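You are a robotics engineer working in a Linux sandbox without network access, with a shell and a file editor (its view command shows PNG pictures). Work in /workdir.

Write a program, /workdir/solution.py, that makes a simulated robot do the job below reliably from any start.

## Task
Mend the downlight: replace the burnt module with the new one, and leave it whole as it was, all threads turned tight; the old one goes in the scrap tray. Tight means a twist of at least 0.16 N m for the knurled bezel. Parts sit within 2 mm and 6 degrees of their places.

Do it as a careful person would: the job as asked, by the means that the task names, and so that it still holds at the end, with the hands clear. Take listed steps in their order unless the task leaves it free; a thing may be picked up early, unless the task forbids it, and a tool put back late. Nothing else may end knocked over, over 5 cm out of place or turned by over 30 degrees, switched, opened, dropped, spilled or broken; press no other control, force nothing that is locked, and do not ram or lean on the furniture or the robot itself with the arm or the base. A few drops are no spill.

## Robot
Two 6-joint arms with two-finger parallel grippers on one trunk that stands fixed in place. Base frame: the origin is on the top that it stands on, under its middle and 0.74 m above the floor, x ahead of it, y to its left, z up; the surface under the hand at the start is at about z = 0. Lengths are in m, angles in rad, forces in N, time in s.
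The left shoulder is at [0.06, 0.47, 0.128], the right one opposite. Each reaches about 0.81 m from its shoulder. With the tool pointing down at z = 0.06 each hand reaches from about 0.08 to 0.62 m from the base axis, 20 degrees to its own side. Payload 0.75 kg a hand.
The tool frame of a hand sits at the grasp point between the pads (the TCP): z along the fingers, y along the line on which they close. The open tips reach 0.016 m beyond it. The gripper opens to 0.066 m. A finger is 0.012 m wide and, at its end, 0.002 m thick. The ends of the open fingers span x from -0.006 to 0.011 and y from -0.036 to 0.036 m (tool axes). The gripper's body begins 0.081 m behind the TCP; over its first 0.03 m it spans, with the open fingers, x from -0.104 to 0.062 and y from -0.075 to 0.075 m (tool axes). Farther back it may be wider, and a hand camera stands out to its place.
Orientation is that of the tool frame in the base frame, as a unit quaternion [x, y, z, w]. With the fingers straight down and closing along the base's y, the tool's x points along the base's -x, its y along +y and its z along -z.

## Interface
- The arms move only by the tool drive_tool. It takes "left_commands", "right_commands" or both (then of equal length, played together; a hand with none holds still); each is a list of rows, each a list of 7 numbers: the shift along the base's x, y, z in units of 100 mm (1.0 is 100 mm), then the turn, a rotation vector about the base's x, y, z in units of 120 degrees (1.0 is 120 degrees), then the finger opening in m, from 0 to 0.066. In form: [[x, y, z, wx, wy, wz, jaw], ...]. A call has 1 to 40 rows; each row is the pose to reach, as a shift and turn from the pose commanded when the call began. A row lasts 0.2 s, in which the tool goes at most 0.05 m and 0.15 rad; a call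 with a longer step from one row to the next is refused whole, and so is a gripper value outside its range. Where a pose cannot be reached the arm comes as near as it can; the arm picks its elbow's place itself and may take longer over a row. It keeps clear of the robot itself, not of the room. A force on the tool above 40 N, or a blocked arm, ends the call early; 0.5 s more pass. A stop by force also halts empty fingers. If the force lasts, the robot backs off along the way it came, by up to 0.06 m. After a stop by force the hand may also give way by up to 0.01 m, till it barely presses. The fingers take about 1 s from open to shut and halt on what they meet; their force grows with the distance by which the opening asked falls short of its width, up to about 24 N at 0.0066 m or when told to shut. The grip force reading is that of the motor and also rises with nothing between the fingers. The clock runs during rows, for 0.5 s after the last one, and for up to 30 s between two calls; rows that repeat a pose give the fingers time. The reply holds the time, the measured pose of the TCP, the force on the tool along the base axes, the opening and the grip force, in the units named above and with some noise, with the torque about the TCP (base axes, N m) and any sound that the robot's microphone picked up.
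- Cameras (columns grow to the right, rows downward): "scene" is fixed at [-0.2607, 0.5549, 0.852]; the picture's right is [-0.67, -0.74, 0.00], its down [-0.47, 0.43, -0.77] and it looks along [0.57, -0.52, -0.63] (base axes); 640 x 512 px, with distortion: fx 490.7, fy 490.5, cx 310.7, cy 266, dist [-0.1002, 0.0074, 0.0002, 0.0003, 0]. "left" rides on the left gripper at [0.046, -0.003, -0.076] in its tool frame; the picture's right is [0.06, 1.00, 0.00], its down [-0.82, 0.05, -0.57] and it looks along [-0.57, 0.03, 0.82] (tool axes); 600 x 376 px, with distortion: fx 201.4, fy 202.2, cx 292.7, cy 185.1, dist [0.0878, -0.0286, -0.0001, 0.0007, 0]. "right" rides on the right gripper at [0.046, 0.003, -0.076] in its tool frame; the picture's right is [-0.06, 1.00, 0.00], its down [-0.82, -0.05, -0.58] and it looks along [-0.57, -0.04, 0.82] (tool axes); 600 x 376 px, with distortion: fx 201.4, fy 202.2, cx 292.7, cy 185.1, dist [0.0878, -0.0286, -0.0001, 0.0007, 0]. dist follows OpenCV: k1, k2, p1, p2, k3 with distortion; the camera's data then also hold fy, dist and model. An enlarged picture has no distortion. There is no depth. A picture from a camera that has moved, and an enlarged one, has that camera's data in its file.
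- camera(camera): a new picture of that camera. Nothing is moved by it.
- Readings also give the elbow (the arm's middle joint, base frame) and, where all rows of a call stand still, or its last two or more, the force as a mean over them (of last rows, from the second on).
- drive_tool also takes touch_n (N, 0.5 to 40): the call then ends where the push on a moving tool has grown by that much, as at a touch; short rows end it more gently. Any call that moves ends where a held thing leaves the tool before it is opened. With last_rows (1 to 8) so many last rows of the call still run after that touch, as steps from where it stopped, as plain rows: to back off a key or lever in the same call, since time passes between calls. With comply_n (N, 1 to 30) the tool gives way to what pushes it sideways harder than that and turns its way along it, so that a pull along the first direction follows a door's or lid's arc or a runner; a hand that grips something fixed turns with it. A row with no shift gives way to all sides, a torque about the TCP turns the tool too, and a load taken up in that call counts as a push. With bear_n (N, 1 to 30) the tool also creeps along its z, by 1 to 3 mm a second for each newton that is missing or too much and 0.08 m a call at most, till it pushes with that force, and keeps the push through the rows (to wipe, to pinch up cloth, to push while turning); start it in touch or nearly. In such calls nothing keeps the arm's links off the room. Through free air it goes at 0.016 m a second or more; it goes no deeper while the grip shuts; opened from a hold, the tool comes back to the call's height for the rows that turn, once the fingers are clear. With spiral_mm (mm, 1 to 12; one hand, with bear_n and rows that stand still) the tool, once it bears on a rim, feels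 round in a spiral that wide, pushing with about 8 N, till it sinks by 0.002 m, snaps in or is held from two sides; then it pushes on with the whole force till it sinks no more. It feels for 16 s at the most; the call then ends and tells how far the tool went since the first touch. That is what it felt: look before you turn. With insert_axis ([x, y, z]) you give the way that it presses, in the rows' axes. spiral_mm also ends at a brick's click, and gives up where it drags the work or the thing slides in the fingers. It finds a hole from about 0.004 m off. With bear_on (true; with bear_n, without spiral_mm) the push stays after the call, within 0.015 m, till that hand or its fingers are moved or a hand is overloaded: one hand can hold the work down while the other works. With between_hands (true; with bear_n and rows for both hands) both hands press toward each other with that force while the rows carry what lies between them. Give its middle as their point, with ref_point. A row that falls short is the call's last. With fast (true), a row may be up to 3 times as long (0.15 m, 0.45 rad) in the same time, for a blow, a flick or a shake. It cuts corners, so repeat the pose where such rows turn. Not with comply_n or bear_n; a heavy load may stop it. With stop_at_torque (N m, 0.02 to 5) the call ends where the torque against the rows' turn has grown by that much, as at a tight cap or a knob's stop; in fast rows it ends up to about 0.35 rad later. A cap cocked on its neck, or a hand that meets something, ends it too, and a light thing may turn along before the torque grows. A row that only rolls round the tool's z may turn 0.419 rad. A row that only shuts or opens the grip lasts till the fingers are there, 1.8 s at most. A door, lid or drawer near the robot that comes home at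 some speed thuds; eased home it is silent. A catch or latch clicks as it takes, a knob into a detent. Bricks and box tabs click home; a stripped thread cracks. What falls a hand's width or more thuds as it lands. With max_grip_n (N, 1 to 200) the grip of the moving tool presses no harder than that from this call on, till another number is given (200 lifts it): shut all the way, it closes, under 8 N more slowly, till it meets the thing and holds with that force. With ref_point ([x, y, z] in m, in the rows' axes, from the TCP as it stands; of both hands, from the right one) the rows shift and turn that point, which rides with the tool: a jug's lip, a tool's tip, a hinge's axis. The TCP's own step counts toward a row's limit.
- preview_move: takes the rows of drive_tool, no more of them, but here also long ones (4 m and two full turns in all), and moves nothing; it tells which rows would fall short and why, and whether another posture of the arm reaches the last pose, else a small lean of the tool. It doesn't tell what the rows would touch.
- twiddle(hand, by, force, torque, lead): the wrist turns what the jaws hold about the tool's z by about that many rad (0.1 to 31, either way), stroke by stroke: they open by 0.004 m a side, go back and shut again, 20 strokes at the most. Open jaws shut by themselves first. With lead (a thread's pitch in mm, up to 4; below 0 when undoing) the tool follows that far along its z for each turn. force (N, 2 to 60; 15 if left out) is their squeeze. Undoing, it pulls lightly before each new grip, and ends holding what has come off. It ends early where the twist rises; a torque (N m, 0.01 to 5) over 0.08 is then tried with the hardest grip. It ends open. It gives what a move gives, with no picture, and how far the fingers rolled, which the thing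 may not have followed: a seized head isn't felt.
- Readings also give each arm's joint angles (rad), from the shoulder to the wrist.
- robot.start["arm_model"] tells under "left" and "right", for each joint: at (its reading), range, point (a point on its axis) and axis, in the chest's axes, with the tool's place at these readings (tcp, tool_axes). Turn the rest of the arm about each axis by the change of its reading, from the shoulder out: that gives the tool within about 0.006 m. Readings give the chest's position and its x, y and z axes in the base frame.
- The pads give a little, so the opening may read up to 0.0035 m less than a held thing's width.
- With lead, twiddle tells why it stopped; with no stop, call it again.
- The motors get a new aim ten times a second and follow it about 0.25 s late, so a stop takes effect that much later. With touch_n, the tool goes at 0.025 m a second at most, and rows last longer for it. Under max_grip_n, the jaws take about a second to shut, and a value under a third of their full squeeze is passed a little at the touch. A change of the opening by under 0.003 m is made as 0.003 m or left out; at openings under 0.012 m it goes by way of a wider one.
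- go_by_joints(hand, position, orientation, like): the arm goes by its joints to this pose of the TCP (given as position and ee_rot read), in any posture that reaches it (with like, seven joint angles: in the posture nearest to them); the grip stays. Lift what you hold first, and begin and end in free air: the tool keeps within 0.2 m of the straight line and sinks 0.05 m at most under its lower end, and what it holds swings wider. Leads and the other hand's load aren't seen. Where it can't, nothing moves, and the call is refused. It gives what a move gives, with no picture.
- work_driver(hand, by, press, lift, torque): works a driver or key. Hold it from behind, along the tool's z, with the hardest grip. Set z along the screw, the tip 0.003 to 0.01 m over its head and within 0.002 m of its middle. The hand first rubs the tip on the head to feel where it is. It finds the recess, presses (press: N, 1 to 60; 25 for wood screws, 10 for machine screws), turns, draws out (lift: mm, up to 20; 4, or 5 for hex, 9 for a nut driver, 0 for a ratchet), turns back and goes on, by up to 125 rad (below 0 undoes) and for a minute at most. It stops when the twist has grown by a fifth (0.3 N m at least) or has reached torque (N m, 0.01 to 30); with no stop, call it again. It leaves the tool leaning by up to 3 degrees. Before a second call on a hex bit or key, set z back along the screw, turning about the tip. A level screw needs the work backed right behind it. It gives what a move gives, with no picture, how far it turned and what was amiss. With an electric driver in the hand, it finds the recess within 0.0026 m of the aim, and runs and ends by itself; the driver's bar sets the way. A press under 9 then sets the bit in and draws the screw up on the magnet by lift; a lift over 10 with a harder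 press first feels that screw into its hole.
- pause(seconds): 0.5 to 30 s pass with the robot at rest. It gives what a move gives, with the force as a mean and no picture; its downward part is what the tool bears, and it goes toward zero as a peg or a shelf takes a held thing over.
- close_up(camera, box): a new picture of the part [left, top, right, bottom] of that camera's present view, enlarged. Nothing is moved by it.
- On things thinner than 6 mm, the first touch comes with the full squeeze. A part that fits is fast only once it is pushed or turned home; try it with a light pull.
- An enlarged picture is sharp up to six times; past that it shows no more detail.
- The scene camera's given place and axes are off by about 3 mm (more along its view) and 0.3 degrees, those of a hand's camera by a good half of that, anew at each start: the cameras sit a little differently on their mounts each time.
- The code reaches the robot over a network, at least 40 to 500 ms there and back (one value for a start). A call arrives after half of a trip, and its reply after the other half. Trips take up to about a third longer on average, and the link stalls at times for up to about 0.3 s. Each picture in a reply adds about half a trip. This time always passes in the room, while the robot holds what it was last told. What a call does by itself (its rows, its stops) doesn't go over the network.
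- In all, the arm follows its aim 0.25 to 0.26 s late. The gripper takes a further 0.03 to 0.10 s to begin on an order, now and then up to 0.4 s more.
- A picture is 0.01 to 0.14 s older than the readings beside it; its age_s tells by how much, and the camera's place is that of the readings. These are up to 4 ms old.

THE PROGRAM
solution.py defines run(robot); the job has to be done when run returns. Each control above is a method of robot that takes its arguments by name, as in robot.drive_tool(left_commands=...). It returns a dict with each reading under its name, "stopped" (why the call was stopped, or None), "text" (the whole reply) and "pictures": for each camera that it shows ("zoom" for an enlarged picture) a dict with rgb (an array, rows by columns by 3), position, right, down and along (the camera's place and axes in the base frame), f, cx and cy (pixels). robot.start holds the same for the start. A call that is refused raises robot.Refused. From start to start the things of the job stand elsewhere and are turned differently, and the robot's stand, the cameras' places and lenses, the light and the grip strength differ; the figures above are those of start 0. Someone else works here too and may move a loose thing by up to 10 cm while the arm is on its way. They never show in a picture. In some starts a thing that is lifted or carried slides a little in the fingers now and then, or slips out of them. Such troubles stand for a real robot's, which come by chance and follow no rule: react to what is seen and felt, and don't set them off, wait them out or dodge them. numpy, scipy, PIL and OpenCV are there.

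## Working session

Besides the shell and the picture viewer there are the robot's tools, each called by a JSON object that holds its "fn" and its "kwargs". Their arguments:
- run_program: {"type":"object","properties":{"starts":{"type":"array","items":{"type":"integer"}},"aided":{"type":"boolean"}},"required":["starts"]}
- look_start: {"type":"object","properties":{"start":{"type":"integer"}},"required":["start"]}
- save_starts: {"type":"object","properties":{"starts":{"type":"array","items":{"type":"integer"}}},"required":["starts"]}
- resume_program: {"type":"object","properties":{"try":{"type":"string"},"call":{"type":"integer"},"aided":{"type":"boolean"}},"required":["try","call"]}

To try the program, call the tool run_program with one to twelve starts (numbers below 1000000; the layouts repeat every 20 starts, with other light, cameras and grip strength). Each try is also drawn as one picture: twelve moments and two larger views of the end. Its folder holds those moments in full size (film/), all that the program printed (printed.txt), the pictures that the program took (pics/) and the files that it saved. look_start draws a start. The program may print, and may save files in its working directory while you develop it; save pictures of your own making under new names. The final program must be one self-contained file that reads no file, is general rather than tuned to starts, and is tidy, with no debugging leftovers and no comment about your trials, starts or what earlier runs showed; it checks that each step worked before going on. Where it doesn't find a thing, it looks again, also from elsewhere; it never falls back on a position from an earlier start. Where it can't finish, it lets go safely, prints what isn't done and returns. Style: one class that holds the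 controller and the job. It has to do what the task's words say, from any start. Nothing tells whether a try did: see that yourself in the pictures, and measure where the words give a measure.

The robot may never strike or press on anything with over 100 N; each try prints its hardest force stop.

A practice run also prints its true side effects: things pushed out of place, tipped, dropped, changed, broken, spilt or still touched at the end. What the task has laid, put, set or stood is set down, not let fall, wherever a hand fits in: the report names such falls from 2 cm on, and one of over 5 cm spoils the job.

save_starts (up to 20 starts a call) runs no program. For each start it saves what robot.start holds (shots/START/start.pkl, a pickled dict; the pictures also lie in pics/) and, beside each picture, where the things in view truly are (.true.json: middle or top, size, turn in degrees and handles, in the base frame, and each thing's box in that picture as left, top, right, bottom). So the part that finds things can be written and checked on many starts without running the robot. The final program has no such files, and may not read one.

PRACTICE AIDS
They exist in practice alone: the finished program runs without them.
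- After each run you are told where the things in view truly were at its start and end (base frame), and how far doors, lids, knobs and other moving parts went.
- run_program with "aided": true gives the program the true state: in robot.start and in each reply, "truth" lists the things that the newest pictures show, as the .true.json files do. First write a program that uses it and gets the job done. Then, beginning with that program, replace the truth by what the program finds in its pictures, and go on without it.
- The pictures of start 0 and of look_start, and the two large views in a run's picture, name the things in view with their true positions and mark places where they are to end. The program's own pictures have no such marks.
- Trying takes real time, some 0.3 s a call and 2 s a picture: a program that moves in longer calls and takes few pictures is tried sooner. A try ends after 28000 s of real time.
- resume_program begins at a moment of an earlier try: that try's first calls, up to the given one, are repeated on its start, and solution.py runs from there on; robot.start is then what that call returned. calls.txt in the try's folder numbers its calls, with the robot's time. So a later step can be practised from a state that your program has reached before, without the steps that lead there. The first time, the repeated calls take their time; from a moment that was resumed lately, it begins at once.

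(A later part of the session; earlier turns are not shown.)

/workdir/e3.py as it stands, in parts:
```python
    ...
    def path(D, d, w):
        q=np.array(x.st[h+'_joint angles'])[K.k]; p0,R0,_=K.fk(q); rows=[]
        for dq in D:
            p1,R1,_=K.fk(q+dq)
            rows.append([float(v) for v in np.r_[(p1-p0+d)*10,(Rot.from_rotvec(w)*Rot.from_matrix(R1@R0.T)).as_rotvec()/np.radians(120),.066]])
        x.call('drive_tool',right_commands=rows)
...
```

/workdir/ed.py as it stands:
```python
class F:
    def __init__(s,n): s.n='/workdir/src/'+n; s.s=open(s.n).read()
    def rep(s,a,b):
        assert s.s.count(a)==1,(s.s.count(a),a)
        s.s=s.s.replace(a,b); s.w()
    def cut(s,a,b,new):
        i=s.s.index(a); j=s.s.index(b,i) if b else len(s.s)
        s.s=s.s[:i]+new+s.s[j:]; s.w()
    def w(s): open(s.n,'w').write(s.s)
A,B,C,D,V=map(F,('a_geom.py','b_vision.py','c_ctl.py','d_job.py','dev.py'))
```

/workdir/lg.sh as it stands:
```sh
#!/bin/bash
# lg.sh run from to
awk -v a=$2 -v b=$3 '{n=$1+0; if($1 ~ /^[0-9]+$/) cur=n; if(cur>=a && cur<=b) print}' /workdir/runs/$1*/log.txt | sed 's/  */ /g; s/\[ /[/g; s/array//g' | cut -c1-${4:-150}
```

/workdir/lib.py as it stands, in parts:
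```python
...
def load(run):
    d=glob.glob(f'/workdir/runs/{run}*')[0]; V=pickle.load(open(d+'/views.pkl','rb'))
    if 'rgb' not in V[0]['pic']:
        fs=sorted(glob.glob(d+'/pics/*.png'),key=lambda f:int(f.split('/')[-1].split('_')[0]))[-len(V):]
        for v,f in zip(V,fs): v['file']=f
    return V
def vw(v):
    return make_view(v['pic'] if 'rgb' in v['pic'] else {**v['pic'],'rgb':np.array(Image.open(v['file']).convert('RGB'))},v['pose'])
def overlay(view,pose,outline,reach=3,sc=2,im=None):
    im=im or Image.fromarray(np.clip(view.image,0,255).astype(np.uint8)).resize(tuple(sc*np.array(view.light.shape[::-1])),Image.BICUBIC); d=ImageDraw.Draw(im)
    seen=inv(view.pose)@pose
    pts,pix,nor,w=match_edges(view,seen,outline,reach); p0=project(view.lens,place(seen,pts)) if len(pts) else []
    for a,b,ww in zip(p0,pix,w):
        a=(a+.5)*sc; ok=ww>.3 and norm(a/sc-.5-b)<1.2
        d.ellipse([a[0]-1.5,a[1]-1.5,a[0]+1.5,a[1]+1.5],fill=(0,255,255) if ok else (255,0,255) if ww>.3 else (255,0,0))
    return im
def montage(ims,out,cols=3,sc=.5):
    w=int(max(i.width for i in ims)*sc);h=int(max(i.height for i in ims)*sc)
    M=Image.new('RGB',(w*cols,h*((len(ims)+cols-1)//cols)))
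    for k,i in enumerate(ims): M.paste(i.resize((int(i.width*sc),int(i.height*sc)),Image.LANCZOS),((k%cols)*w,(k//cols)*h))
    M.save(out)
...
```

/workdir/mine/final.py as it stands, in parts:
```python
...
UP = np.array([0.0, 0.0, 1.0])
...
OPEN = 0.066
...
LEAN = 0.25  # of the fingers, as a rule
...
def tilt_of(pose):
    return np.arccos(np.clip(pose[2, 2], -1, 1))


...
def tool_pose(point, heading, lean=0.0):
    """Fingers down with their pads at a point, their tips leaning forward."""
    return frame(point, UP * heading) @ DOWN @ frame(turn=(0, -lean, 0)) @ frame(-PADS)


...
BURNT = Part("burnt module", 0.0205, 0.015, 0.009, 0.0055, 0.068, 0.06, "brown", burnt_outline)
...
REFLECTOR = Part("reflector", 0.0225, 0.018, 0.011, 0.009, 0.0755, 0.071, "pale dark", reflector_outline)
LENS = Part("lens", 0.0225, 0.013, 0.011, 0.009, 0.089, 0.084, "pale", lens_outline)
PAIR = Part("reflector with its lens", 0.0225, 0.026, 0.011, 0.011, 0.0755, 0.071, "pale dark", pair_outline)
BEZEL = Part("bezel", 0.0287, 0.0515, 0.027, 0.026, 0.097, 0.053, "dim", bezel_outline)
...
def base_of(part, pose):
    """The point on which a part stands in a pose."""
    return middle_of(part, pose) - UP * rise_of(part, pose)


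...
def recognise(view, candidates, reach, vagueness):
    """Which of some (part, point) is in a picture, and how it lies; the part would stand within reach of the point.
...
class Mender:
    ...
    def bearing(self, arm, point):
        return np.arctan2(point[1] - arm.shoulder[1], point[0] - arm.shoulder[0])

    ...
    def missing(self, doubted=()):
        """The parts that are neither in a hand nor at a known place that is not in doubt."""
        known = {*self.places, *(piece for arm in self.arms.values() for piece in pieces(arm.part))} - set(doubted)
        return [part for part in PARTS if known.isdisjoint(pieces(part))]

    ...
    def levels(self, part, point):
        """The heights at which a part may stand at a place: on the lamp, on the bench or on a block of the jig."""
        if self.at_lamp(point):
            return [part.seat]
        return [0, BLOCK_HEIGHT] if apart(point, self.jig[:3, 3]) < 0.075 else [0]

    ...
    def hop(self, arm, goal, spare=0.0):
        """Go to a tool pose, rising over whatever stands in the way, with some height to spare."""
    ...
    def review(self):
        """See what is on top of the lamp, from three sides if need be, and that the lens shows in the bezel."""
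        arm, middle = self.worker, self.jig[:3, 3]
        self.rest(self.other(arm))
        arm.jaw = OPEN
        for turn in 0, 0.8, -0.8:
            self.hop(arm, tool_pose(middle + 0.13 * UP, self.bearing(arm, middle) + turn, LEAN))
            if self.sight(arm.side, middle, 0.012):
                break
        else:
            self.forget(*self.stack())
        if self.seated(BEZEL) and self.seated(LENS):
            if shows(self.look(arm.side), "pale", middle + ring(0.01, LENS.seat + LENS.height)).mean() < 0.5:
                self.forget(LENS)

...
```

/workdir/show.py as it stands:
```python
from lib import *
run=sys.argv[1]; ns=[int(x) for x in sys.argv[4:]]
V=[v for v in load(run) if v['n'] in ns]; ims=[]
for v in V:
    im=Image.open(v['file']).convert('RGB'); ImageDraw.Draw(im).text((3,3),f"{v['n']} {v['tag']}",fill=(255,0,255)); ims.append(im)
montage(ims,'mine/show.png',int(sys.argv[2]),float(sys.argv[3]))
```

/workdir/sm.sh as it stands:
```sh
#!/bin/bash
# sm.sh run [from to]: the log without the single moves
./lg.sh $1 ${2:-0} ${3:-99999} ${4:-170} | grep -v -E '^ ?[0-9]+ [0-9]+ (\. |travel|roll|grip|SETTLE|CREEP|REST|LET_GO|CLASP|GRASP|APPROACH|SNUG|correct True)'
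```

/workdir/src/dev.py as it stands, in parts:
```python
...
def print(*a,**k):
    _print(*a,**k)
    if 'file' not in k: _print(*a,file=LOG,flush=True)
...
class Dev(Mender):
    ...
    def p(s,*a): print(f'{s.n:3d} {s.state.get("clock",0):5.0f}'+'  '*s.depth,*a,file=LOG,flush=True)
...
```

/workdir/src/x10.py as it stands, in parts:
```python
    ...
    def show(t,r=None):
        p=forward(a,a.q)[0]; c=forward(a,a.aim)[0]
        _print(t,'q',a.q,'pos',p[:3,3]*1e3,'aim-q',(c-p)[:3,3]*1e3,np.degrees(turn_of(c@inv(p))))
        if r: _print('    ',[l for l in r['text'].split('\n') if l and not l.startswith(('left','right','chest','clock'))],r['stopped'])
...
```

{"fn": "run_program", "kwargs": {"starts": [76,77,86,87,88,89,90,91,92,93,94,95]}}

```text
start 76: the program ran to its end; ended at 776 s after 620 calls; force stops 0; side effects: none; picture: runs/040_start76/film.png
truly, at the start (base frame, m): new module middle [0.449, 0.077, 0.008], turned -47.0 degrees; frosted lens middle [0.367, 0.0, 0.091], turned -90.0 degrees; knurled bezel middle [0.367, 0.0, 0.074], turned -90.0 degrees; scrap tray top [0.357, 0.285, 0.004], turned -87.0 degrees; scrap tray middle [0.357, 0.285, 0.018], turned -87.0 degrees; leaflet middle [0.608, -0.118, 0.133], turned -88.0 degrees
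truly, at the end (base frame, m): frosted lens middle [0.368, 0.0, 0.091], turned -57.0 degrees; knurled bezel middle [0.367, 0.0, 0.075], turned 116.0 degrees
FAULT tumble reflector with its lens [-16.  94.  98.]
Trouble: dropped.
FAULT edge burnt module [  8. -19.  86.]
Trouble: dropped.
Trouble: the fingers meet something on their way to the burnt module.
The bezel is down and holds a twist of over 0.26 N m.
The downlight is mended.

start 77: the program ran to its end; ended at 748 s after 654 calls; force stops 0; side effects: none; picture: runs/040_start77/film.png
truly, at the start (base frame, m): new module middle [0.359, -0.132, 0.008], turned 4.0 degrees; frosted lens middle [0.367, 0.05, 0.091], turned -90.0 degrees; knurled bezel middle [0.367, 0.05, 0.074], turned -90.0 degrees; scrap tray top [0.357, 0.335, 0.004], turned -87.0 degrees; scrap tray middle [0.357, 0.335, 0.018], turned -87.0 degrees; leaflet middle [0.561, 0.05, 0.133], turned -93.0 degrees
truly, at the end (base frame, m): frosted lens middle [0.368, 0.049, 0.091], turned 73.0 degrees; knurled bezel middle [0.367, 0.05, 0.075], turned 121.0 degrees; burnt module middle [0.357, 0.333, 0.012], turned -60.0 degrees; scrap tray top [0.357, 0.335, 0.004], turned -87.0 degrees; scrap tray middle [0.357, 0.335, 0.018], turned -87.0 degrees
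FAULT edge reflector with its lens [  3. -38. 104.]
Trouble: dropped.
FAULT edge new module [-24. -20.  87.]
Trouble: dropped.
Trouble: the reflector is not in the hand as it should be.
The bezel is down and holds a twist of over 0.25 N m.
The downlight is mended.

start 86: the program ran to its end; ended at 1020 s after 650 calls; force stops 0; side effects: none; picture: runs/040_start86/film.png
truly, at the start (base frame, m): new module middle [0.221, -0.226, 0.008], turned -113.0 degrees; frosted lens middle [0.267, -0.05, 0.091], turned -90.0 degrees; knurled bezel middle [0.267, -0.05, 0.074], turned -90.0 degrees; scrap tray top [0.257, 0.235, 0.004], turned -87.0 degrees; leaflet middle [0.472, -0.167, 0.133], turned -86.0 degrees; scrap tray middle [0.257, 0.235, 0.018], turned -87.0 degrees
truly, at the end (base frame, m): new module middle [0.267, -0.05, 0.067], turned -90.0 degrees; round reflector middle [0.267, -0.05, 0.08], turned 79.0 degrees; frosted lens middle [0.267, -0.05, 0.09], turned -124.0 degrees; knurled bezel middle [0.267, -0.05, 0.075], turned 111.0 degrees; scrap tray middle [0.258, 0.235, 0.018], turned -87.0 degrees; leaflet middle [0.472, -0.167, 0.133], turned -86.0 degrees
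FAULT edge reflector with its lens [ 5.  5. 96.]
Trouble: dropped.
FAULT tumble new module [ -10. -103.  104.]
Trouble: dropped.
Trouble: the lens is not in the hand as it should be.
The bezel is down and holds a twist of over 0.26 N m.
The downlight is mended.

start 87: the program ran to its end; ended at 508 s after 432 calls; force stops 0; side effects: none; picture: runs/040_start87/film.png
truly, at the start (base frame, m): new module middle [0.389, -0.279, 0.008], turned -111.0 degrees; frosted lens middle [0.367, -0.15, 0.091], turned -90.0 degrees; knurled bezel middle [0.367, -0.15, 0.074], turned -90.0 degrees; scrap tray top [0.357, 0.135, 0.004], turned -87.0 degrees; scrap tray middle [0.357, 0.135, 0.018], turned -87.0 degrees; leaflet middle [0.575, -0.173, 0.133], turned -85.0 degrees
truly, at the end (base frame, m): round reflector middle [0.367, -0.15, 0.08], turned 129.0 degrees; frosted lens middle [0.367, -0.15, 0.091], turned -80.0 degrees; knurled bezel middle [0.367, -0.15, 0.075], turned 114.0 degrees; burnt module middle [0.356, 0.133, 0.012], turned 70.0 degrees; scrap tray top [0.357, 0.135, 0.004], turned -87.0 degrees; scrap tray middle [0.357, 0.135, 0.018], turned -87.0 degrees
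FAULT tumble reflector with its lens [-59.  71. 100.]
Trouble: dropped.
FAULT tumble burnt module [ -12. -127.  113.]
Trouble: dropped.
The bezel is down and holds a twist of over 0.24 N m.
The downlight is mended.

start 88: the program ran to its end; ended at 532 s after 421 calls; force stops 0; side effects: none; picture: runs/040_start88/film.png
truly, at the start (base frame, m): new module middle [0.429, -0.338, 0.008], turned 5.0 degrees; frosted lens middle [0.367, -0.1, 0.091], turned -90.0 degrees; knurled bezel middle [0.367, -0.1, 0.074], turned -90.0 degrees; scrap tray top [0.357, 0.185, 0.004], turned -87.0 degrees; scrap tray middle [0.357, 0.185, 0.018], turned -87.0 degrees; leaflet middle [0.576, -0.007, 0.133], turned -81.0 degrees
truly, at the end (base frame, m): frosted lens middle [0.367, -0.099, 0.091], turned -88.0 degrees; knurled bezel middle [0.367, -0.1, 0.075], turned 88.0 degrees; burnt module middle [0.36, 0.18, 0.012], turned 111.0 degrees; scrap tray top [0.357, 0.185, 0.004], turned -87.0 degrees; scrap tray middle [0.357, 0.185, 0.018], turned -87.0 degrees; screw holder middle [0.267, 0.76, 0.008], turned -90.0 degrees
FAULT tumble bezel [-86.  42.  85.]
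Trouble: dropped.
Trouble: stopped in row 5 (right hand): the held thing left the tool; the commanded pose is now the measured one.
The bezel is down and holds a twist of over 0.26 N m.
The downlight is mended.

start 89: the program ran to its end; ended at 731 s after 429 calls; force stops 0; side effects: none; picture: runs/040_start89/film.png
truly, at the start (base frame, m): new module middle [0.338, -0.245, 0.008], turned -26.0 degrees; frosted lens middle [0.367, -0.05, 0.091], turned -90.0 degrees; knurled bezel middle [0.367, -0.05, 0.074], turned -90.0 degrees; scrap tray top [0.357, 0.235, 0.004], turned -87.0 degrees; scrap tray middle [0.357, 0.235, 0.018], turned -87.0 degrees; leaflet middle [0.582, -0.035, 0.133], turned -80.0 degrees
truly, at the end (base frame, m): frosted lens middle [0.368, -0.05, 0.09], turned -106.0 degrees; knurled bezel middle [0.367, -0.05, 0.075], turned 114.0 degrees; burnt module middle [0.36, 0.234, 0.012], turned -51.0 degrees; scrap tray top [0.357, 0.235, 0.004], turned -87.0 degrees; scrap tray middle [0.357, 0.235, 0.018], turned -87.0 degrees
FAULT tumble reflector with its lens [-87. -84.  86.]
Trouble: dropped.
FAULT tumble burnt module [-239.  139.   88.]
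Trouble: dropped.
The bezel is down and holds a twist of over 0.27 N m.
The downlight is mended.

start 90: the program ran to its end; ended at 2124 s after 1039 calls; force stops 0; side effects: none; picture: runs/040_start90/film.png
truly, at the start (base frame, m): new module middle [0.252, -0.057, 0.008], turned 109.0 degrees; frosted lens middle [0.317, 0.05, 0.091], turned -90.0 degrees; knurled bezel middle [0.317, 0.05, 0.074], turned -90.0 degrees; scrap tray top [0.307, 0.335, 0.004], turned -87.0 degrees; leaflet middle [0.491, -0.053, 0.133], turned -92.0 degrees; scrap tray middle [0.307, 0.335, 0.018], turned -87.0 degrees
truly, at the end (base frame, m): new module middle [0.317, 0.05, 0.068], turned 90.0 degrees; round reflector middle [0.215, -0.436, 0.009], turned -15.0 degrees; frosted lens middle [0.274, -0.137, 0.02], turned -7.0 degrees; knurled bezel middle [0.276, -0.14, 0.028], turned -162.0 degrees; scrap tray middle [0.307, 0.335, 0.018], turned -87.0 degrees
FAULT edge bezel [ 10.  13. 134.]
Trouble: dropped.
Trouble: the lens is nowhere to be seen.
Trouble: the lens is nowhere to be seen.
Trouble: the lens is nowhere to be seen.
Trouble: the lens is nowhere to be seen.
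Trouble: the lens is nowhere to be seen.
Trouble: the lens is nowhere to be seen.
Trouble: the lens is nowhere to be seen.
Trouble: the lens is nowhere to be seen.
Trouble: the lens is nowhere to be seen.
Trouble: the lens is nowhere to be seen.
Trouble: the lens is nowhere to be seen.
Trouble: the lens is nowhere to be seen.
Trouble: the lens is nowhere to be seen.
Trouble: the lens is nowhere to be seen.
Not done: the reflector is not fitted; the lens is not fitted; the bezel is not fitted; the bezel is not tightened on the mended lamp.

start 91: the program ran to its end; ended at 595 s after 446 calls; force stops 0; side effects: none; picture: runs/040_start91/film.png
truly, at the start (base frame, m): new module middle [0.138, -0.063, 0.008], turned 101.0 degrees; frosted lens middle [0.317, 0.0, 0.091], turned -90.0 degrees; knurled bezel middle [0.317, 0.0, 0.074], turned -90.0 degrees; scrap tray top [0.307, 0.285, 0.004], turned -87.0 degrees; scrap tray middle [0.307, 0.285, 0.018], turned -87.0 degrees; leaflet middle [0.517, -0.141, 0.133], turned -84.0 degrees
truly, at the end (base frame, m): frosted lens middle [0.317, -0.001, 0.091], turned -90.0 degrees; knurled bezel middle [0.317, 0.0, 0.074], turned 107.0 degrees; scrap tray middle [0.307, 0.285, 0.018], turned -87.0 degrees
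FAULT tumble new module [-25. 102. 110.]
Trouble: dropped.
FAULT edge new module [-2. 39. 91.]
Trouble: dropped.
The bezel is down and holds a twist of over 0.25 N m.
The downlight is mended.

start 92: the program ran to its end; ended at 1168 s after 800 calls; force stops 0; side effects: none; picture: runs/040_start92/film.png
truly, at the start (base frame, m): new module middle [0.142, -0.062, 0.008], turned -130.0 degrees; frosted lens middle [0.367, 0.0, 0.091], turned -90.0 degrees; knurled bezel middle [0.367, 0.0, 0.074], turned -90.0 degrees; scrap tray top [0.357, 0.285, 0.004], turned -87.0 degrees; scrap tray middle [0.357, 0.285, 0.018], turned -87.0 degrees; leaflet middle [0.618, 0.061, 0.133], turned -93.0 degrees
truly, at the end (base frame, m): frosted lens middle [0.367, 0.0, 0.09], turned -84.0 degrees; knurled bezel middle [0.367, 0.0, 0.074], turned 97.0 degrees; burnt module middle [0.356, 0.287, 0.012], turned -64.0 degrees; scrap tray top [0.357, 0.285, 0.004], turned -87.0 degrees; scrap tray middle [0.357, 0.285, 0.018], turned -87.0 degrees
FAULT tumble reflector with its lens [  -2. -123.  106.]
Trouble: dropped.
FAULT edge reflector with its lens [  7. -17. 103.]
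Trouble: dropped.
Trouble: the lens is not in the hand as it should be.
The bezel is down and holds a twist of over 0.26 N m.
The downlight is mended.

start 93: the program ran to its end; ended at 591 s after 467 calls; force stops 0; side effects: none; picture: runs/040_start93/film.png
truly, at the start (base frame, m): new module middle [0.404, -0.097, 0.008], turned -46.0 degrees; frosted lens middle [0.367, 0.0, 0.091], turned -90.0 degrees; knurled bezel middle [0.367, 0.0, 0.074], turned -90.0 degrees; scrap tray top [0.357, 0.285, 0.004], turned -87.0 degrees; scrap tray middle [0.357, 0.285, 0.018], turned -87.0 degrees; leaflet middle [0.594, 0.043, 0.133], turned -99.0 degrees
truly, at the end (base frame, m): frosted lens middle [0.368, -0.001, 0.091], turned -89.0 degrees; knurled bezel middle [0.367, 0.0, 0.074], turned 59.0 degrees; burnt module middle [0.355, 0.285, 0.012], turned -64.0 degrees; scrap tray top [0.357, 0.285, 0.004], turned -87.0 degrees; scrap tray middle [0.357, 0.285, 0.018], turned -87.0 degrees
FAULT tumble new module [ 23. -11.  89.]
Trouble: dropped.
FAULT tumble new module [54. 22. 86.]
Trouble: dropped.
The bezel is down and holds a twist of over 0.25 N m.
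The downlight is mended.

start 94: the program ran to its end; ended at 741 s after 499 calls; force stops 0; side effects: none; picture: runs/040_start94/film.png
truly, at the start (base frame, m): new module middle [0.271, 0.043, 0.008], turned 126.0 degrees; frosted lens middle [0.367, 0.0, 0.091], turned -90.0 degrees; knurled bezel middle [0.367, 0.0, 0.074], turned -90.0 degrees; scrap tray top [0.357, 0.285, 0.004], turned -87.0 degrees; scrap tray middle [0.357, 0.285, 0.018], turned -87.0 degrees; leaflet middle [0.602, -0.004, 0.133], turned -97.0 degrees
truly, at the end (base frame, m): frosted lens middle [0.367, -0.001, 0.091], turned -90.0 degrees; knurled bezel middle [0.367, 0.0, 0.075], turned 108.0 degrees; burnt module middle [0.356, 0.285, 0.012], turned -153.0 degrees; scrap tray top [0.357, 0.285, 0.004], turned -87.0 degrees; scrap tray middle [0.357, 0.285, 0.018], turned -87.0 degrees
FAULT edge burnt module [-24.  -2.  92.]
Trouble: dropped.
FAULT edge burnt module [-26.  35.  90.]
Trouble: dropped.
The bezel is down and holds a twist of over 0.25 N m.
The downlight is mended.

start 95: the program ran to its end; ended at 552 s after 499 calls; force stops 0; side effects: none; picture: runs/040_start95/film.png
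truly, at the start (base frame, m): new module middle [0.2, -0.187, 0.008], turned 24.0 degrees; frosted lens middle [0.317, 0.0, 0.091], turned -90.0 degrees; knurled bezel middle [0.317, 0.0, 0.074], turned -90.0 degrees; scrap tray top [0.307, 0.285, 0.004], turned -87.0 degrees; scrap tray middle [0.307, 0.285, 0.018], turned -87.0 degrees; leaflet middle [0.56, -0.106, 0.133], turned -85.0 degrees
truly, at the end (base frame, m): frosted lens middle [0.317, -0.001, 0.091], turned -86.0 degrees; knurled bezel middle [0.317, 0.0, 0.075], turned 115.0 degrees; burnt module middle [0.306, 0.286, 0.012], turned -179.0 degrees; scrap tray top [0.307, 0.285, 0.004], turned -87.0 degrees; scrap tray middle [0.307, 0.285, 0.018], turned -87.0 degrees
FAULT tumble burnt module [-92.  51. 103.]
Trouble: dropped.
FAULT edge burnt module [-14.  15.  92.]
Trouble: dropped.
The bezel is down and holds a twist of over 0.27 N m.
The downlight is mended.
```

```bash
cd /workdir; ./sm.sh 040_start90 60 420 190 | grep -v 'None$' | head -90
```

```text
 60 125 inspect bezel at [-0.19 0.31 53.22] tilt 0.3 yaw 0.4 d [-0.19 0.31 -0.44] 0.3
 65 130 ==== step {'burn': [310, 52, 68, 0], 'refl': [310, 52, 80, 0], 'lens': [310, 52, 91, 0], 'beze': [310, 52, 79, 0], 'new ': [244, -54, 8, 0]}
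 65 130 TAKE bezel
 67 132 sight left [309.81 52.31 79.09] ['burn', 'refl', 'lens', 'refl', 'beze'] share 0.85 score 127 bezel at [-0.44 0.53 53.27] tilt 0.3 yaw -180.0
 89 157 inspect bezel at [-0.1 0.02 109.19] tilt 0.3 yaw 180.0 d [0.33 0.22 0.48] 0.6
 89 157 ==== step {'burn': [310, 52, 68, 0], 'refl': [310, 52, 80, 0], 'lens': [310, 52, 91, 0], 'new ': [244, -54, 8, 0]}
FAULT edge bezel [10. 13. 134.]
Trouble: dropped.
 92 162 ==== recover {'burn': [310, 52, 68, 0], 'refl': [310, 52, 80, 0], 'lens': [310, 52, 91, 0], 'new ': [244, -54, 8, 0]}
102 174 REVIEW
108 197 ==== step {'new ': [244, -54, 8, 0]}
108 197 FIND
108 197 scan scene burnt module
110 197 scan left burnt module
111 197 scan right burnt module
113 197 REVIEW
120 259 scan scene burnt module
122 263 scan left burnt module
124 266 scan left burnt module
126 269 scan left burnt module
128 272 scan left burnt module
131 278 scan right burnt module
135 278 sight right [276.67 -60. 0. ] ['burn', 'refl', 'lens', 'refl', 'beze'] share 0.73 score 66 reflector at [275.13 -48.99 -28.62] tilt 177.5 yaw -179.8
135 278 ==== step {'new ': [244, -54, 8, 0], 'refl': [275, -49, 10, 177]}
135 278 FIND
135 278 scan scene burnt module
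136 278 scan left burnt module
137 278 scan right burnt module
141 278 REVIEW
148 354 sight left [310. 52. 0.] ['burn', 'lens', 'beze'] share 0.88 score 145 burnt module at [-0.07 0.02 60.02] tilt 0.2 yaw 0.0
149 360 ==== step {'new ': [244, -54, 8, 0], 'refl': [275, -49, 10, 177], 'burn': [310, 52, 68, 0]}
149 360 FIND
149 360 scan scene lens
153 360 scan left lens
154 360 scan right lens
158 360 REVIEW
160 396 sight left [310. 52. 0.] ['burn', 'lens', 'beze'] share 0.83 score 132 burnt module at [-0.15 -0.21 60. ] tilt 0.1 yaw 180.0
162 402 scan scene lens
167 417 scan left lens
169 417 sight left [208.33 -425.83 0. ] ['lens', 'beze'] share 0.56 score 41 lens at [211.67 -437.79 0.1 ] tilt 1.0 yaw 180.0 REJECTED
170 417 sight left [265. -122.5 0. ] ['lens', 'beze'] share 0.79 score 110 bezel at [269.91 -136.99 -2.39] tilt 89.6 yaw 128.4
170 417 ==== step {'new ': [244, -54, 8, 0], 'refl': [275, -49, 10, 177], 'burn': [310, 52, 68, 0], 'beze': [270, -137, 29, 90]}
170 417 FIND
170 417 scan scene lens
174 417 scan left lens
176 417 sight left [208.33 -425.83 0. ] ['lens'] share 0.56 score 40 lens at [211.48 -435.3 1.21] tilt 1.1 yaw 0.0 REJECTED
178 417 scan right lens
182 417 REVIEW
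184 456 sight left [310. 52. 0.] ['burn', 'lens'] share 0.83 score 131 burnt module at [-0.13 0.34 59.84] tilt 0.1 yaw -180.0
186 462 scan scene lens
191 473 scan left lens
193 473 sight left [207.5 -426.25 0. ] ['lens'] share 0.54 score 39 lens at [211.39 -438.37 0.07] tilt 1.0 yaw 180.0 REJECTED
196 485 scan left lens
200 492 scan left lens
203 498 scan left lens
206 504 scan right lens
211 515 scan right lens
216 526 scan right lens
219 532 scan right lens
Trouble: the lens is nowhere to be seen.
221 534 ==== recover {'new ': [244, -54, 8, 0], 'refl': [275, -49, 10, 177], 'beze': [270, -137, 29, 90], 'burn': [310, 52, 67, 0]}
224 538 REVIEW
226 542 sight left [310. 52. 0.] ['burn', 'lens'] share 0.82 score 130 burnt module at [0.01 0.04 59.81] tilt 0.1 yaw 0.0
226 542 ==== step {'new ': [244, -54, 8, 0], 'refl': [275, -49, 10, 177], 'beze': [270, -137, 29, 90], 'burn': [310, 52, 67, 0]}
226 542 FIND
226 542 scan scene lens
230 542 scan left lens
232 542 scan right lens
236 542 REVIEW
238 561 sight left [310. 52. 0.] ['burn', 'lens'] share 0.85 score 138 burnt module at [-0.25 0.26 59.91] tilt 0.1 yaw -180.0
240 567 scan scene lens
245 577 scan left lens
247 577 sight left [207.67 -426.67 0. ] ['lens'] share 0.55 score 39 lens at [211.2 -435.13 1.43] tilt 1.1 yaw 0.0
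247 577 ==== step {'new ': [244, -54, 8, 0], 'refl': [275, -49, 10, 177], 'beze': [270, -137, 29, 90], 'burn': [310, 52, 67, 0], 'lens': [211, -435, 7, 1]}
247 577 TAKE burnt module
249 583 sight left [309.75 52.26 67.45] ['burn'] share 0.85 score 139 burnt module at [-0.06 0.38 59.99] tilt 0.1 yaw -0.0
260 595 inspect burnt module at [0.79 -0.31 80.22] tilt 0.6 yaw 0.3 d [0.06 -0.64 -0.02] 0.2
260 595 ==== step {'new ': [244, -54, 8, 0], 'refl': [275, -49, 10, 177], 'beze': [270, -137, 29, 90], 'lens': [211, -435, 7, 1]}
260 595 SCRAP left
262 600 inspect burnt module at [298.93 340. 64.19] tilt 0.7 yaw 31.6 d [-0.23 -0.28 0.66] 0.1
263 600 locate scrap tray [298. 338.] 0
263 600 SET_DOWN left [298. 338. 4.]
265 605 inspect burnt module at [298.21 338.62 16.93] tilt 0.1 yaw 30.6 d [0.39 -0.64 -0.17] 0.1
274 615 sight left [298.23 337.37 11.69] ['burn'] share 0.69 score 85 burnt module at [298.66 336.53 4.42] tilt 0.1 yaw 0.0
274 615 ==== step {'new ': [244, -54, 8, 0], 'refl': [275, -49, 10, 177], 'beze': [270, -137, 29, 90], 'lens': [211, -435, 7, 1], 'burn': [299, 337, 12, 0]}
274 615 TAKE new module
278 626 sight left [244.13 -54.18 7.65] ['new '] share 0.87 score 151 new module at [245.26 -54.43 -1.09] tilt 0.2 yaw 109.3
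290 640 inspect new module at [244.76 -55.91 12.02] tilt 0.1 yaw 111.5 d [0.65 -0.89 0.49] 0.2
290 640 ==== step {'refl': [275, -49, 10, 177], 'beze': [270, -137, 29, 90], 'lens': [211, -435, 7, 1], 'burn': [299, 337, 12, 0]}
291 640 SET_DOWN left [130. 200. 0.]
```

View /workdir/runs/040_start90/film.png

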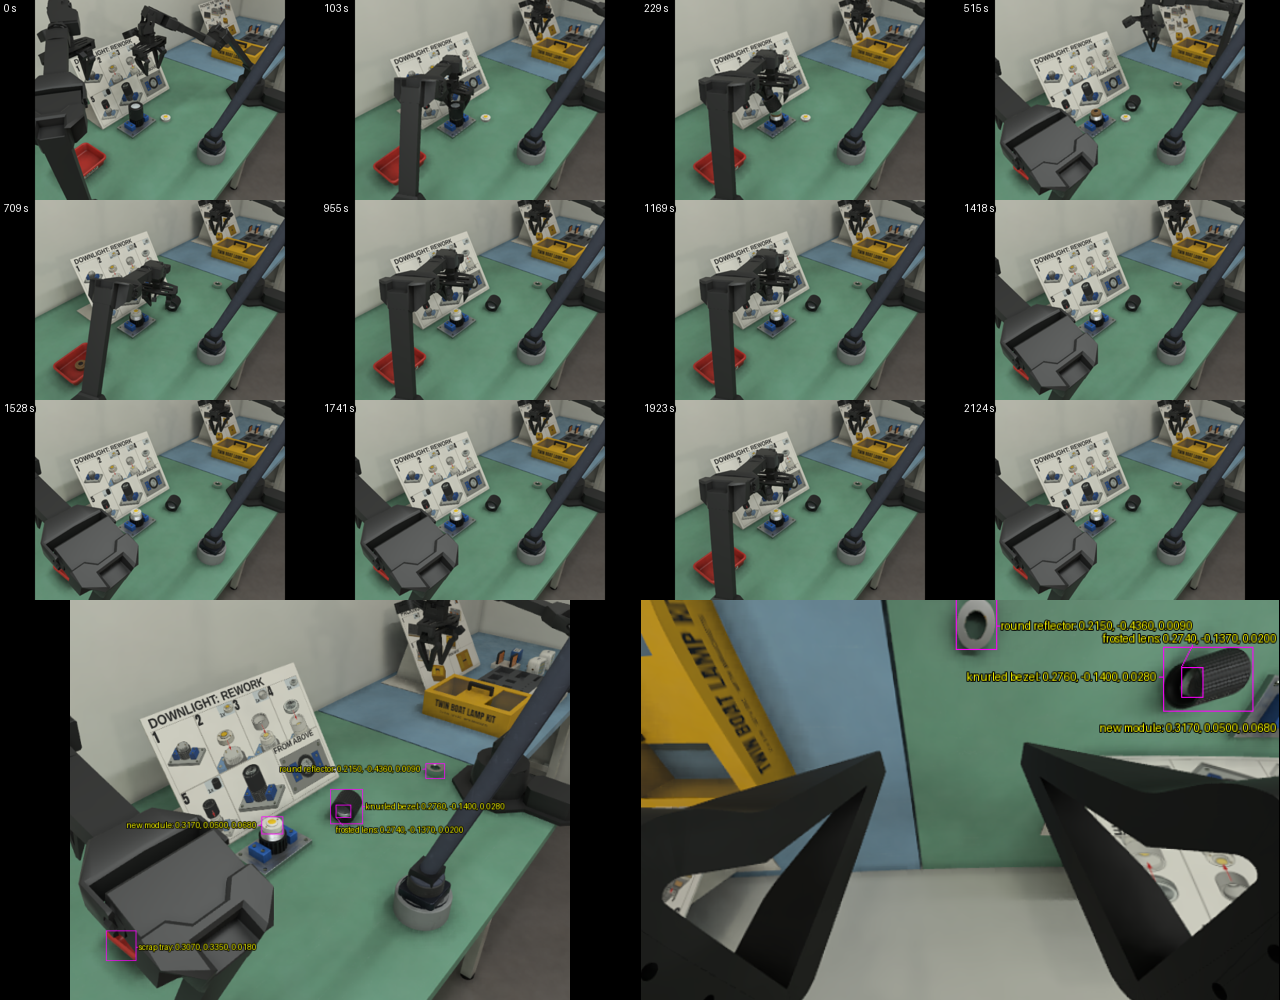

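```bash
cd /workdir; ./lg.sh 040_start90 89 150 170 | grep -v -E 'scan|sight'; python show.py 040_start90 3 0.6 104 106 108 115 117 119 143 145 148
```

```text
 89 157 inspect bezel at [-0.1 0.02 109.19] tilt 0.3 yaw 180.0 d [0.33 0.22 0.48] 0.6
 89 157 ==== step {'burn': [310, 52, 68, 0], 'refl': [310, 52, 80, 0], 'lens': [310, 52, 91, 0], 'new ': [244, -54, 8, 0]}
 90 159 travel err [1. 1.4 -1.4] l [9.9 12.5 134.3] tilt [0.4 0.1] q6 0.11 F [2.6, -4.4, -0.1] M [0.05, 0.02, 0.02] w 0.0561
FAULT edge bezel [10. 13. 134.]
 91 160 grip l [10.7 12.2 135.3] tilt [-0. 0.3] q6 0.11 F [2.9, -4.2, -0.1] M [0.03, 0.05, -0.02] w 0.066
 92 162 grip l [7.9 11.4 147. ] tilt [-0.7 1.5] q6 0.11 F [0.4, -0.2, 0.9] M [-0.01, 0.04, 0.02] w 0.0
Trouble: dropped.
 92 162 ==== recover {'burn': [310, 52, 68, 0], 'refl': [310, 52, 80, 0], 'lens': [310, 52, 91, 0], 'new ': [244, -54, 8, 0]}
 94 165 LET_GO left
 95 167 grip l [7.5 12.5 146.5] tilt [7.5 -13. ] q6 0.11 F [-1.6, 2.8, -0.7] M [-0.04, 0.0, -0.04] w 0.066
 95 167 CREEP left 0.008
 96 168 . 8.0 l [7.8 11.8 155.7] tilt [7.4 -12.8] q6 0.11 F [-1.6, 2.5, -1.6] M [-0.09, 0.01, 0.0] w 0.066
 97 169 . 8.0 l [7.4 12.4 163. ] tilt [7. -12.4] q6 0.11 F [0.5, 1.3, -1.2] M [-0.06, -0.01, 0.04] w 0.066
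 98 170 . 8.0 l [7.7 11.8 169. ] tilt [7.2 -12.7] q6 0.12 F [1.2, -1.3, -0.8] M [0.06, 0.0, 0.03] w 0.066
 99 171 . 8.0 l [7.7 13. 175. ] tilt [7.2 -12.7] q6 0.12 F [0.3, -0.5, -1.7] M [-0.02, -0.03, 0.0] w 0.066
100 172 . 2.2 l [7.9 12.6 178. ] tilt [7.2 -12.7] q6 0.12 F [0.1, -0.3, -2.6] M [-0.02, -0.04, -0.04] w 0.066
101 173 travel err [0. -0.6 -0.1] l [7.9 12. 195.9] tilt [7.2 -12.8] q6 0.11 F [0.1, 0.5, -1.3] M [-0.04, 0.01, -0.04] w 0.066
102 174 REVIEW
102 174 REST right
103 176 travel err [-1.3 0.8 1.3] l [-1.3 0.8 131.3] tilt [7.5 -12.1] q6 0.06 F [0.2, -0.5, 1.5] M [0.0, 0.0, -0.02] w 0.066
105 185 travel err [0.2 1. -0.9] l [0.2 1. 129.1] tilt [13.5 -3.2] q6 -0.86 F [-0.9, 3.4, -0.1] M [0.01, 0.02, -0.03] w 0.066
107 197 travel err [0.9 0.2 -0.1] l [1. 0.2 129.9] tilt [-3.5 -13.6] q6 1.00 F [-3.1, 2.4, 0.0] M [0.04, -0.05, 0.07] w 0.066
108 197 ==== step {'new ': [244, -54, 8, 0]}
108 197 FIND
113 197 REVIEW
113 197 REST right
114 229 travel err [-2.2 1.1 -2.8] l [-2.2 1.2 127.2] tilt [7. -11.8] q6 0.06 F [2.3, -3.0, 0.7] M [0.05, 0.05, 0.0] w 0.066
116 238 travel err [0.4 0.7 2.1] l [0.4 0.6 132.1] tilt [14. -3.8] q6 -0.86 F [0.3, 2.7, 0.0] M [0.04, 0.0, -0.02] w 0.066
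118 248 travel err [0.9 1.2 -0.5] l [0.8 1.2 129.5] tilt [-3.8 -13.8] q6 1.00 F [-2.9, 2.3, -0.5] M [0.01, -0.03, -0.01] w 0.066
119 248 REST left
120 259 travel err [-2.9 0.2 1.7] l [-42.6 418.2 261.7] tilt [1.1 -0. ] q6 0.04 F [0.0, 0.2, -1.7] M [0.0, -0.05, -0.02] w 0.066
120 259 REST right
122 263 travel err [-1.3 -0.6 -3.6] l [-142.7 137.9 236.5] tilt [-2.5 6.1] q6 0.08 F [-1.9, 2.4, -1.5] M [-0.02, -0.04, -0.01] w 0.066
124 266 travel err [0.3 1.6 0. ] l [-20.2 226.3 240. ] tilt [-4.3 4. ] q6 0.06 F [-1.5, 2.0, -2.2] M [-0.03, -0.08, -0.01] w 0.066
126 269 travel err [-0.6 0.4 -0.6] l [49.4 418.3 239.4] tilt [-5.7 -0.1] q6 0.04 F [-2.8, -0.5, -2.6] M [0.03, -0.07, -0.02] w 0.066
128 272 travel err [0.8 1.8 -0.2] l [-19.7 613.1 239.8] tilt [-4.2 -3.5] q6 0.02 F [-1.5, -1.2, -2.0] M [0.0, -0.04, -0.05] w 0.066
129 272 REST left
130 275 travel err [-3.5 -1. 1.3] l [-43.4 417. 261.3] tilt [0.4 -0. ] q6 0.05 F [2.9, 0.3, 0.9] M [-0.05, -0.04, -0.07] w 0.066
131 278 travel err [-0.2 -0.5 -2.9] r [-141.8 -243. 237.1] tilt [-2.6 -5.8] q6 0.00 F [-1.1, -2.7, -2.1] M [0.04, -0.03, 0.03] w 0.066
135 278 ==== step {'new ': [244, -54, 8, 0], 'refl': [275, -49, 10, 177]}
135 278 FIND
141 278 REVIEW
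141 278 REST right
142 335 travel err [-2.4 -2. -1.3] r [-42.4 -524.1 258.7] tilt [0.1 -0.3] q6 -0.02 F [-2.1, 0.0, -1.9] M [-0.03, 0.05, -0.02] w 0.066
143 339 travel err [4.4 1.6 -7.5] l [4.3 1.7 122.4] tilt [6.9 -11.4] q6 0.07 F [-1.3, 3.2, 0.1] M [-0.02, -0.03, 0.03] w 0.066
145 345 travel err [-2.3 -1.1 0. ] l [-2.4 -1.2 130. ] tilt [13.7 -3.8] q6 -0.86 F [-1.8, 3.1, -0.5] M [-0.03, -0.03, -0.03] w 0.066
147 354 travel err [0.3 0.6 -1.2] l [0.3 0.7 128.7] tilt [-3.8 -13.4] q6 1.00 F [-2.1, 1.8, -0.4] M [0.0, -0.07, 0.01] w 0.066
148 354 REST left
149 360 travel err [-2.7 0.8 2.8] l [-42.4 418.8 262.8] tilt [1.1 -0.1] q6 0.04 F [-0.7, -0.2, -1.7] M [-0.01, -0.04, -0.05] w 0.066
149 360 REST right
149 360 ==== step {'new ': [244, -54, 8, 0], 'refl': [275, -49, 10, 177], 'burn': [310, 52, 68, 0]}
149 360 FIND
```

View /workdir/mine/show.png

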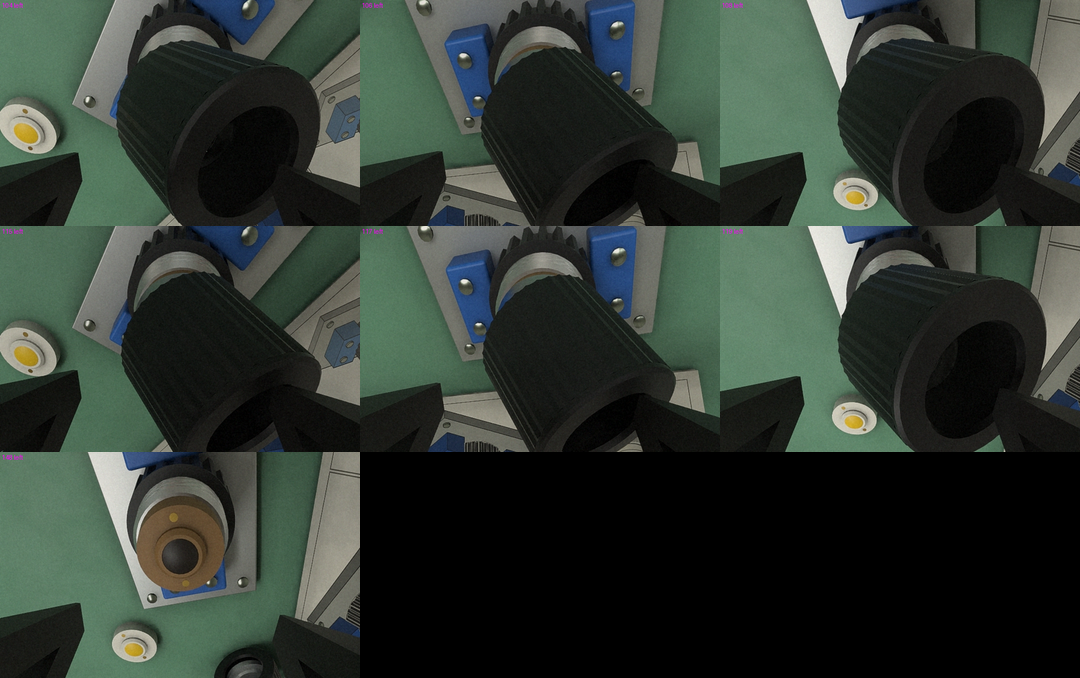

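```bash
cd /workdir; cat > /tmp/e.py <<'E'
import sys; sys.path.insert(0,'/workdir')
from ed import *
C.rep('''            return [part.seat]
''','''            return np.arange(part.seat, part.entry, 0.013)
''')
C.rep('''        arm.jaw = OPEN
        for turn in 0, 0.8, -0.8:
            self.hop(arm, tool_pose(middle + 0.13 * UP, self.bearing(arm, middle) + turn, LEAN))
''','''        arm.jaw, height = OPEN, 0.17 if BEZEL in self.missing() else 0.13
        for turn in 0, 0.8, -0.8:
            self.hop(arm, tool_pose(middle + height * UP, self.bearing(arm, middle) + turn, LEAN))
''')
E
python /tmp/e.py; cat > an83.py <<'E'
from lib import *
ims=[]
for v in load('040_start90'):
    if v['n'] in (104,106,108,115,117,119):
        view=vw(v); m=v['jig'][:3,3]
        c=[(p,m+UP*z) for p in (BURNT,REFLECTOR,LENS,PAIR,BEZEL) for z in np.arange(p.seat,p.entry,.013)]
        f=recognise(view,c,.012,.025)
        print(v['n'],f and (f.part.name,round(f.share,2),round(f.score),(base_of(f.part,f.pose)-m)*1e3,np.degrees(tilt_of(f.pose))))
        if f: ims.append(overlay(view,f.pose,f.part.outline))
if ims: montage(ims,'mine/show.png',3,.35)
E
time python an83.py; grep -n "Trouble" -B3 runs/040_start{76,77,86,92}/log.txt | grep -E "inspect|Trouble" | cut -c1-160
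```

```text
104 None
106 None
108 None
115 None
117 None
119 None
runs/040_start76/log.txt:175:Trouble: dropped.
runs/040_start76/log.txt:248:Trouble: dropped.
runs/040_start76/log.txt:287:Trouble: the fingers meet something on their way to the burnt module.
runs/040_start77/log.txt:172:Trouble: dropped.
runs/040_start77/log.txt:322:Trouble: dropped.
runs/040_start77/log.txt-564-396   473   inspect None
runs/040_start77/log.txt:565:Trouble: the reflector is not in the hand as it should be.
runs/040_start86/log.txt:174:Trouble: dropped.
runs/040_start86/log.txt:337:Trouble: dropped.
runs/040_start86/log.txt-570-406   633   inspect None
runs/040_start86/log.txt:571:Trouble: the lens is not in the hand as it should be.
runs/040_start92/log.txt:182:Trouble: dropped.
runs/040_start92/log.txt:381:Trouble: dropped.
runs/040_start92/log.txt-842-591   873   inspect lens at [169.31 197.72  12.93] tilt 179.4 yaw 179.9 d [ 19.13 -11.76   0.84] 0.3
runs/040_start92/log.txt:843:Trouble: the lens is not in the hand as it should be.
real	0m37.744s
user	0m37.853s
sys	0m0.068s
```

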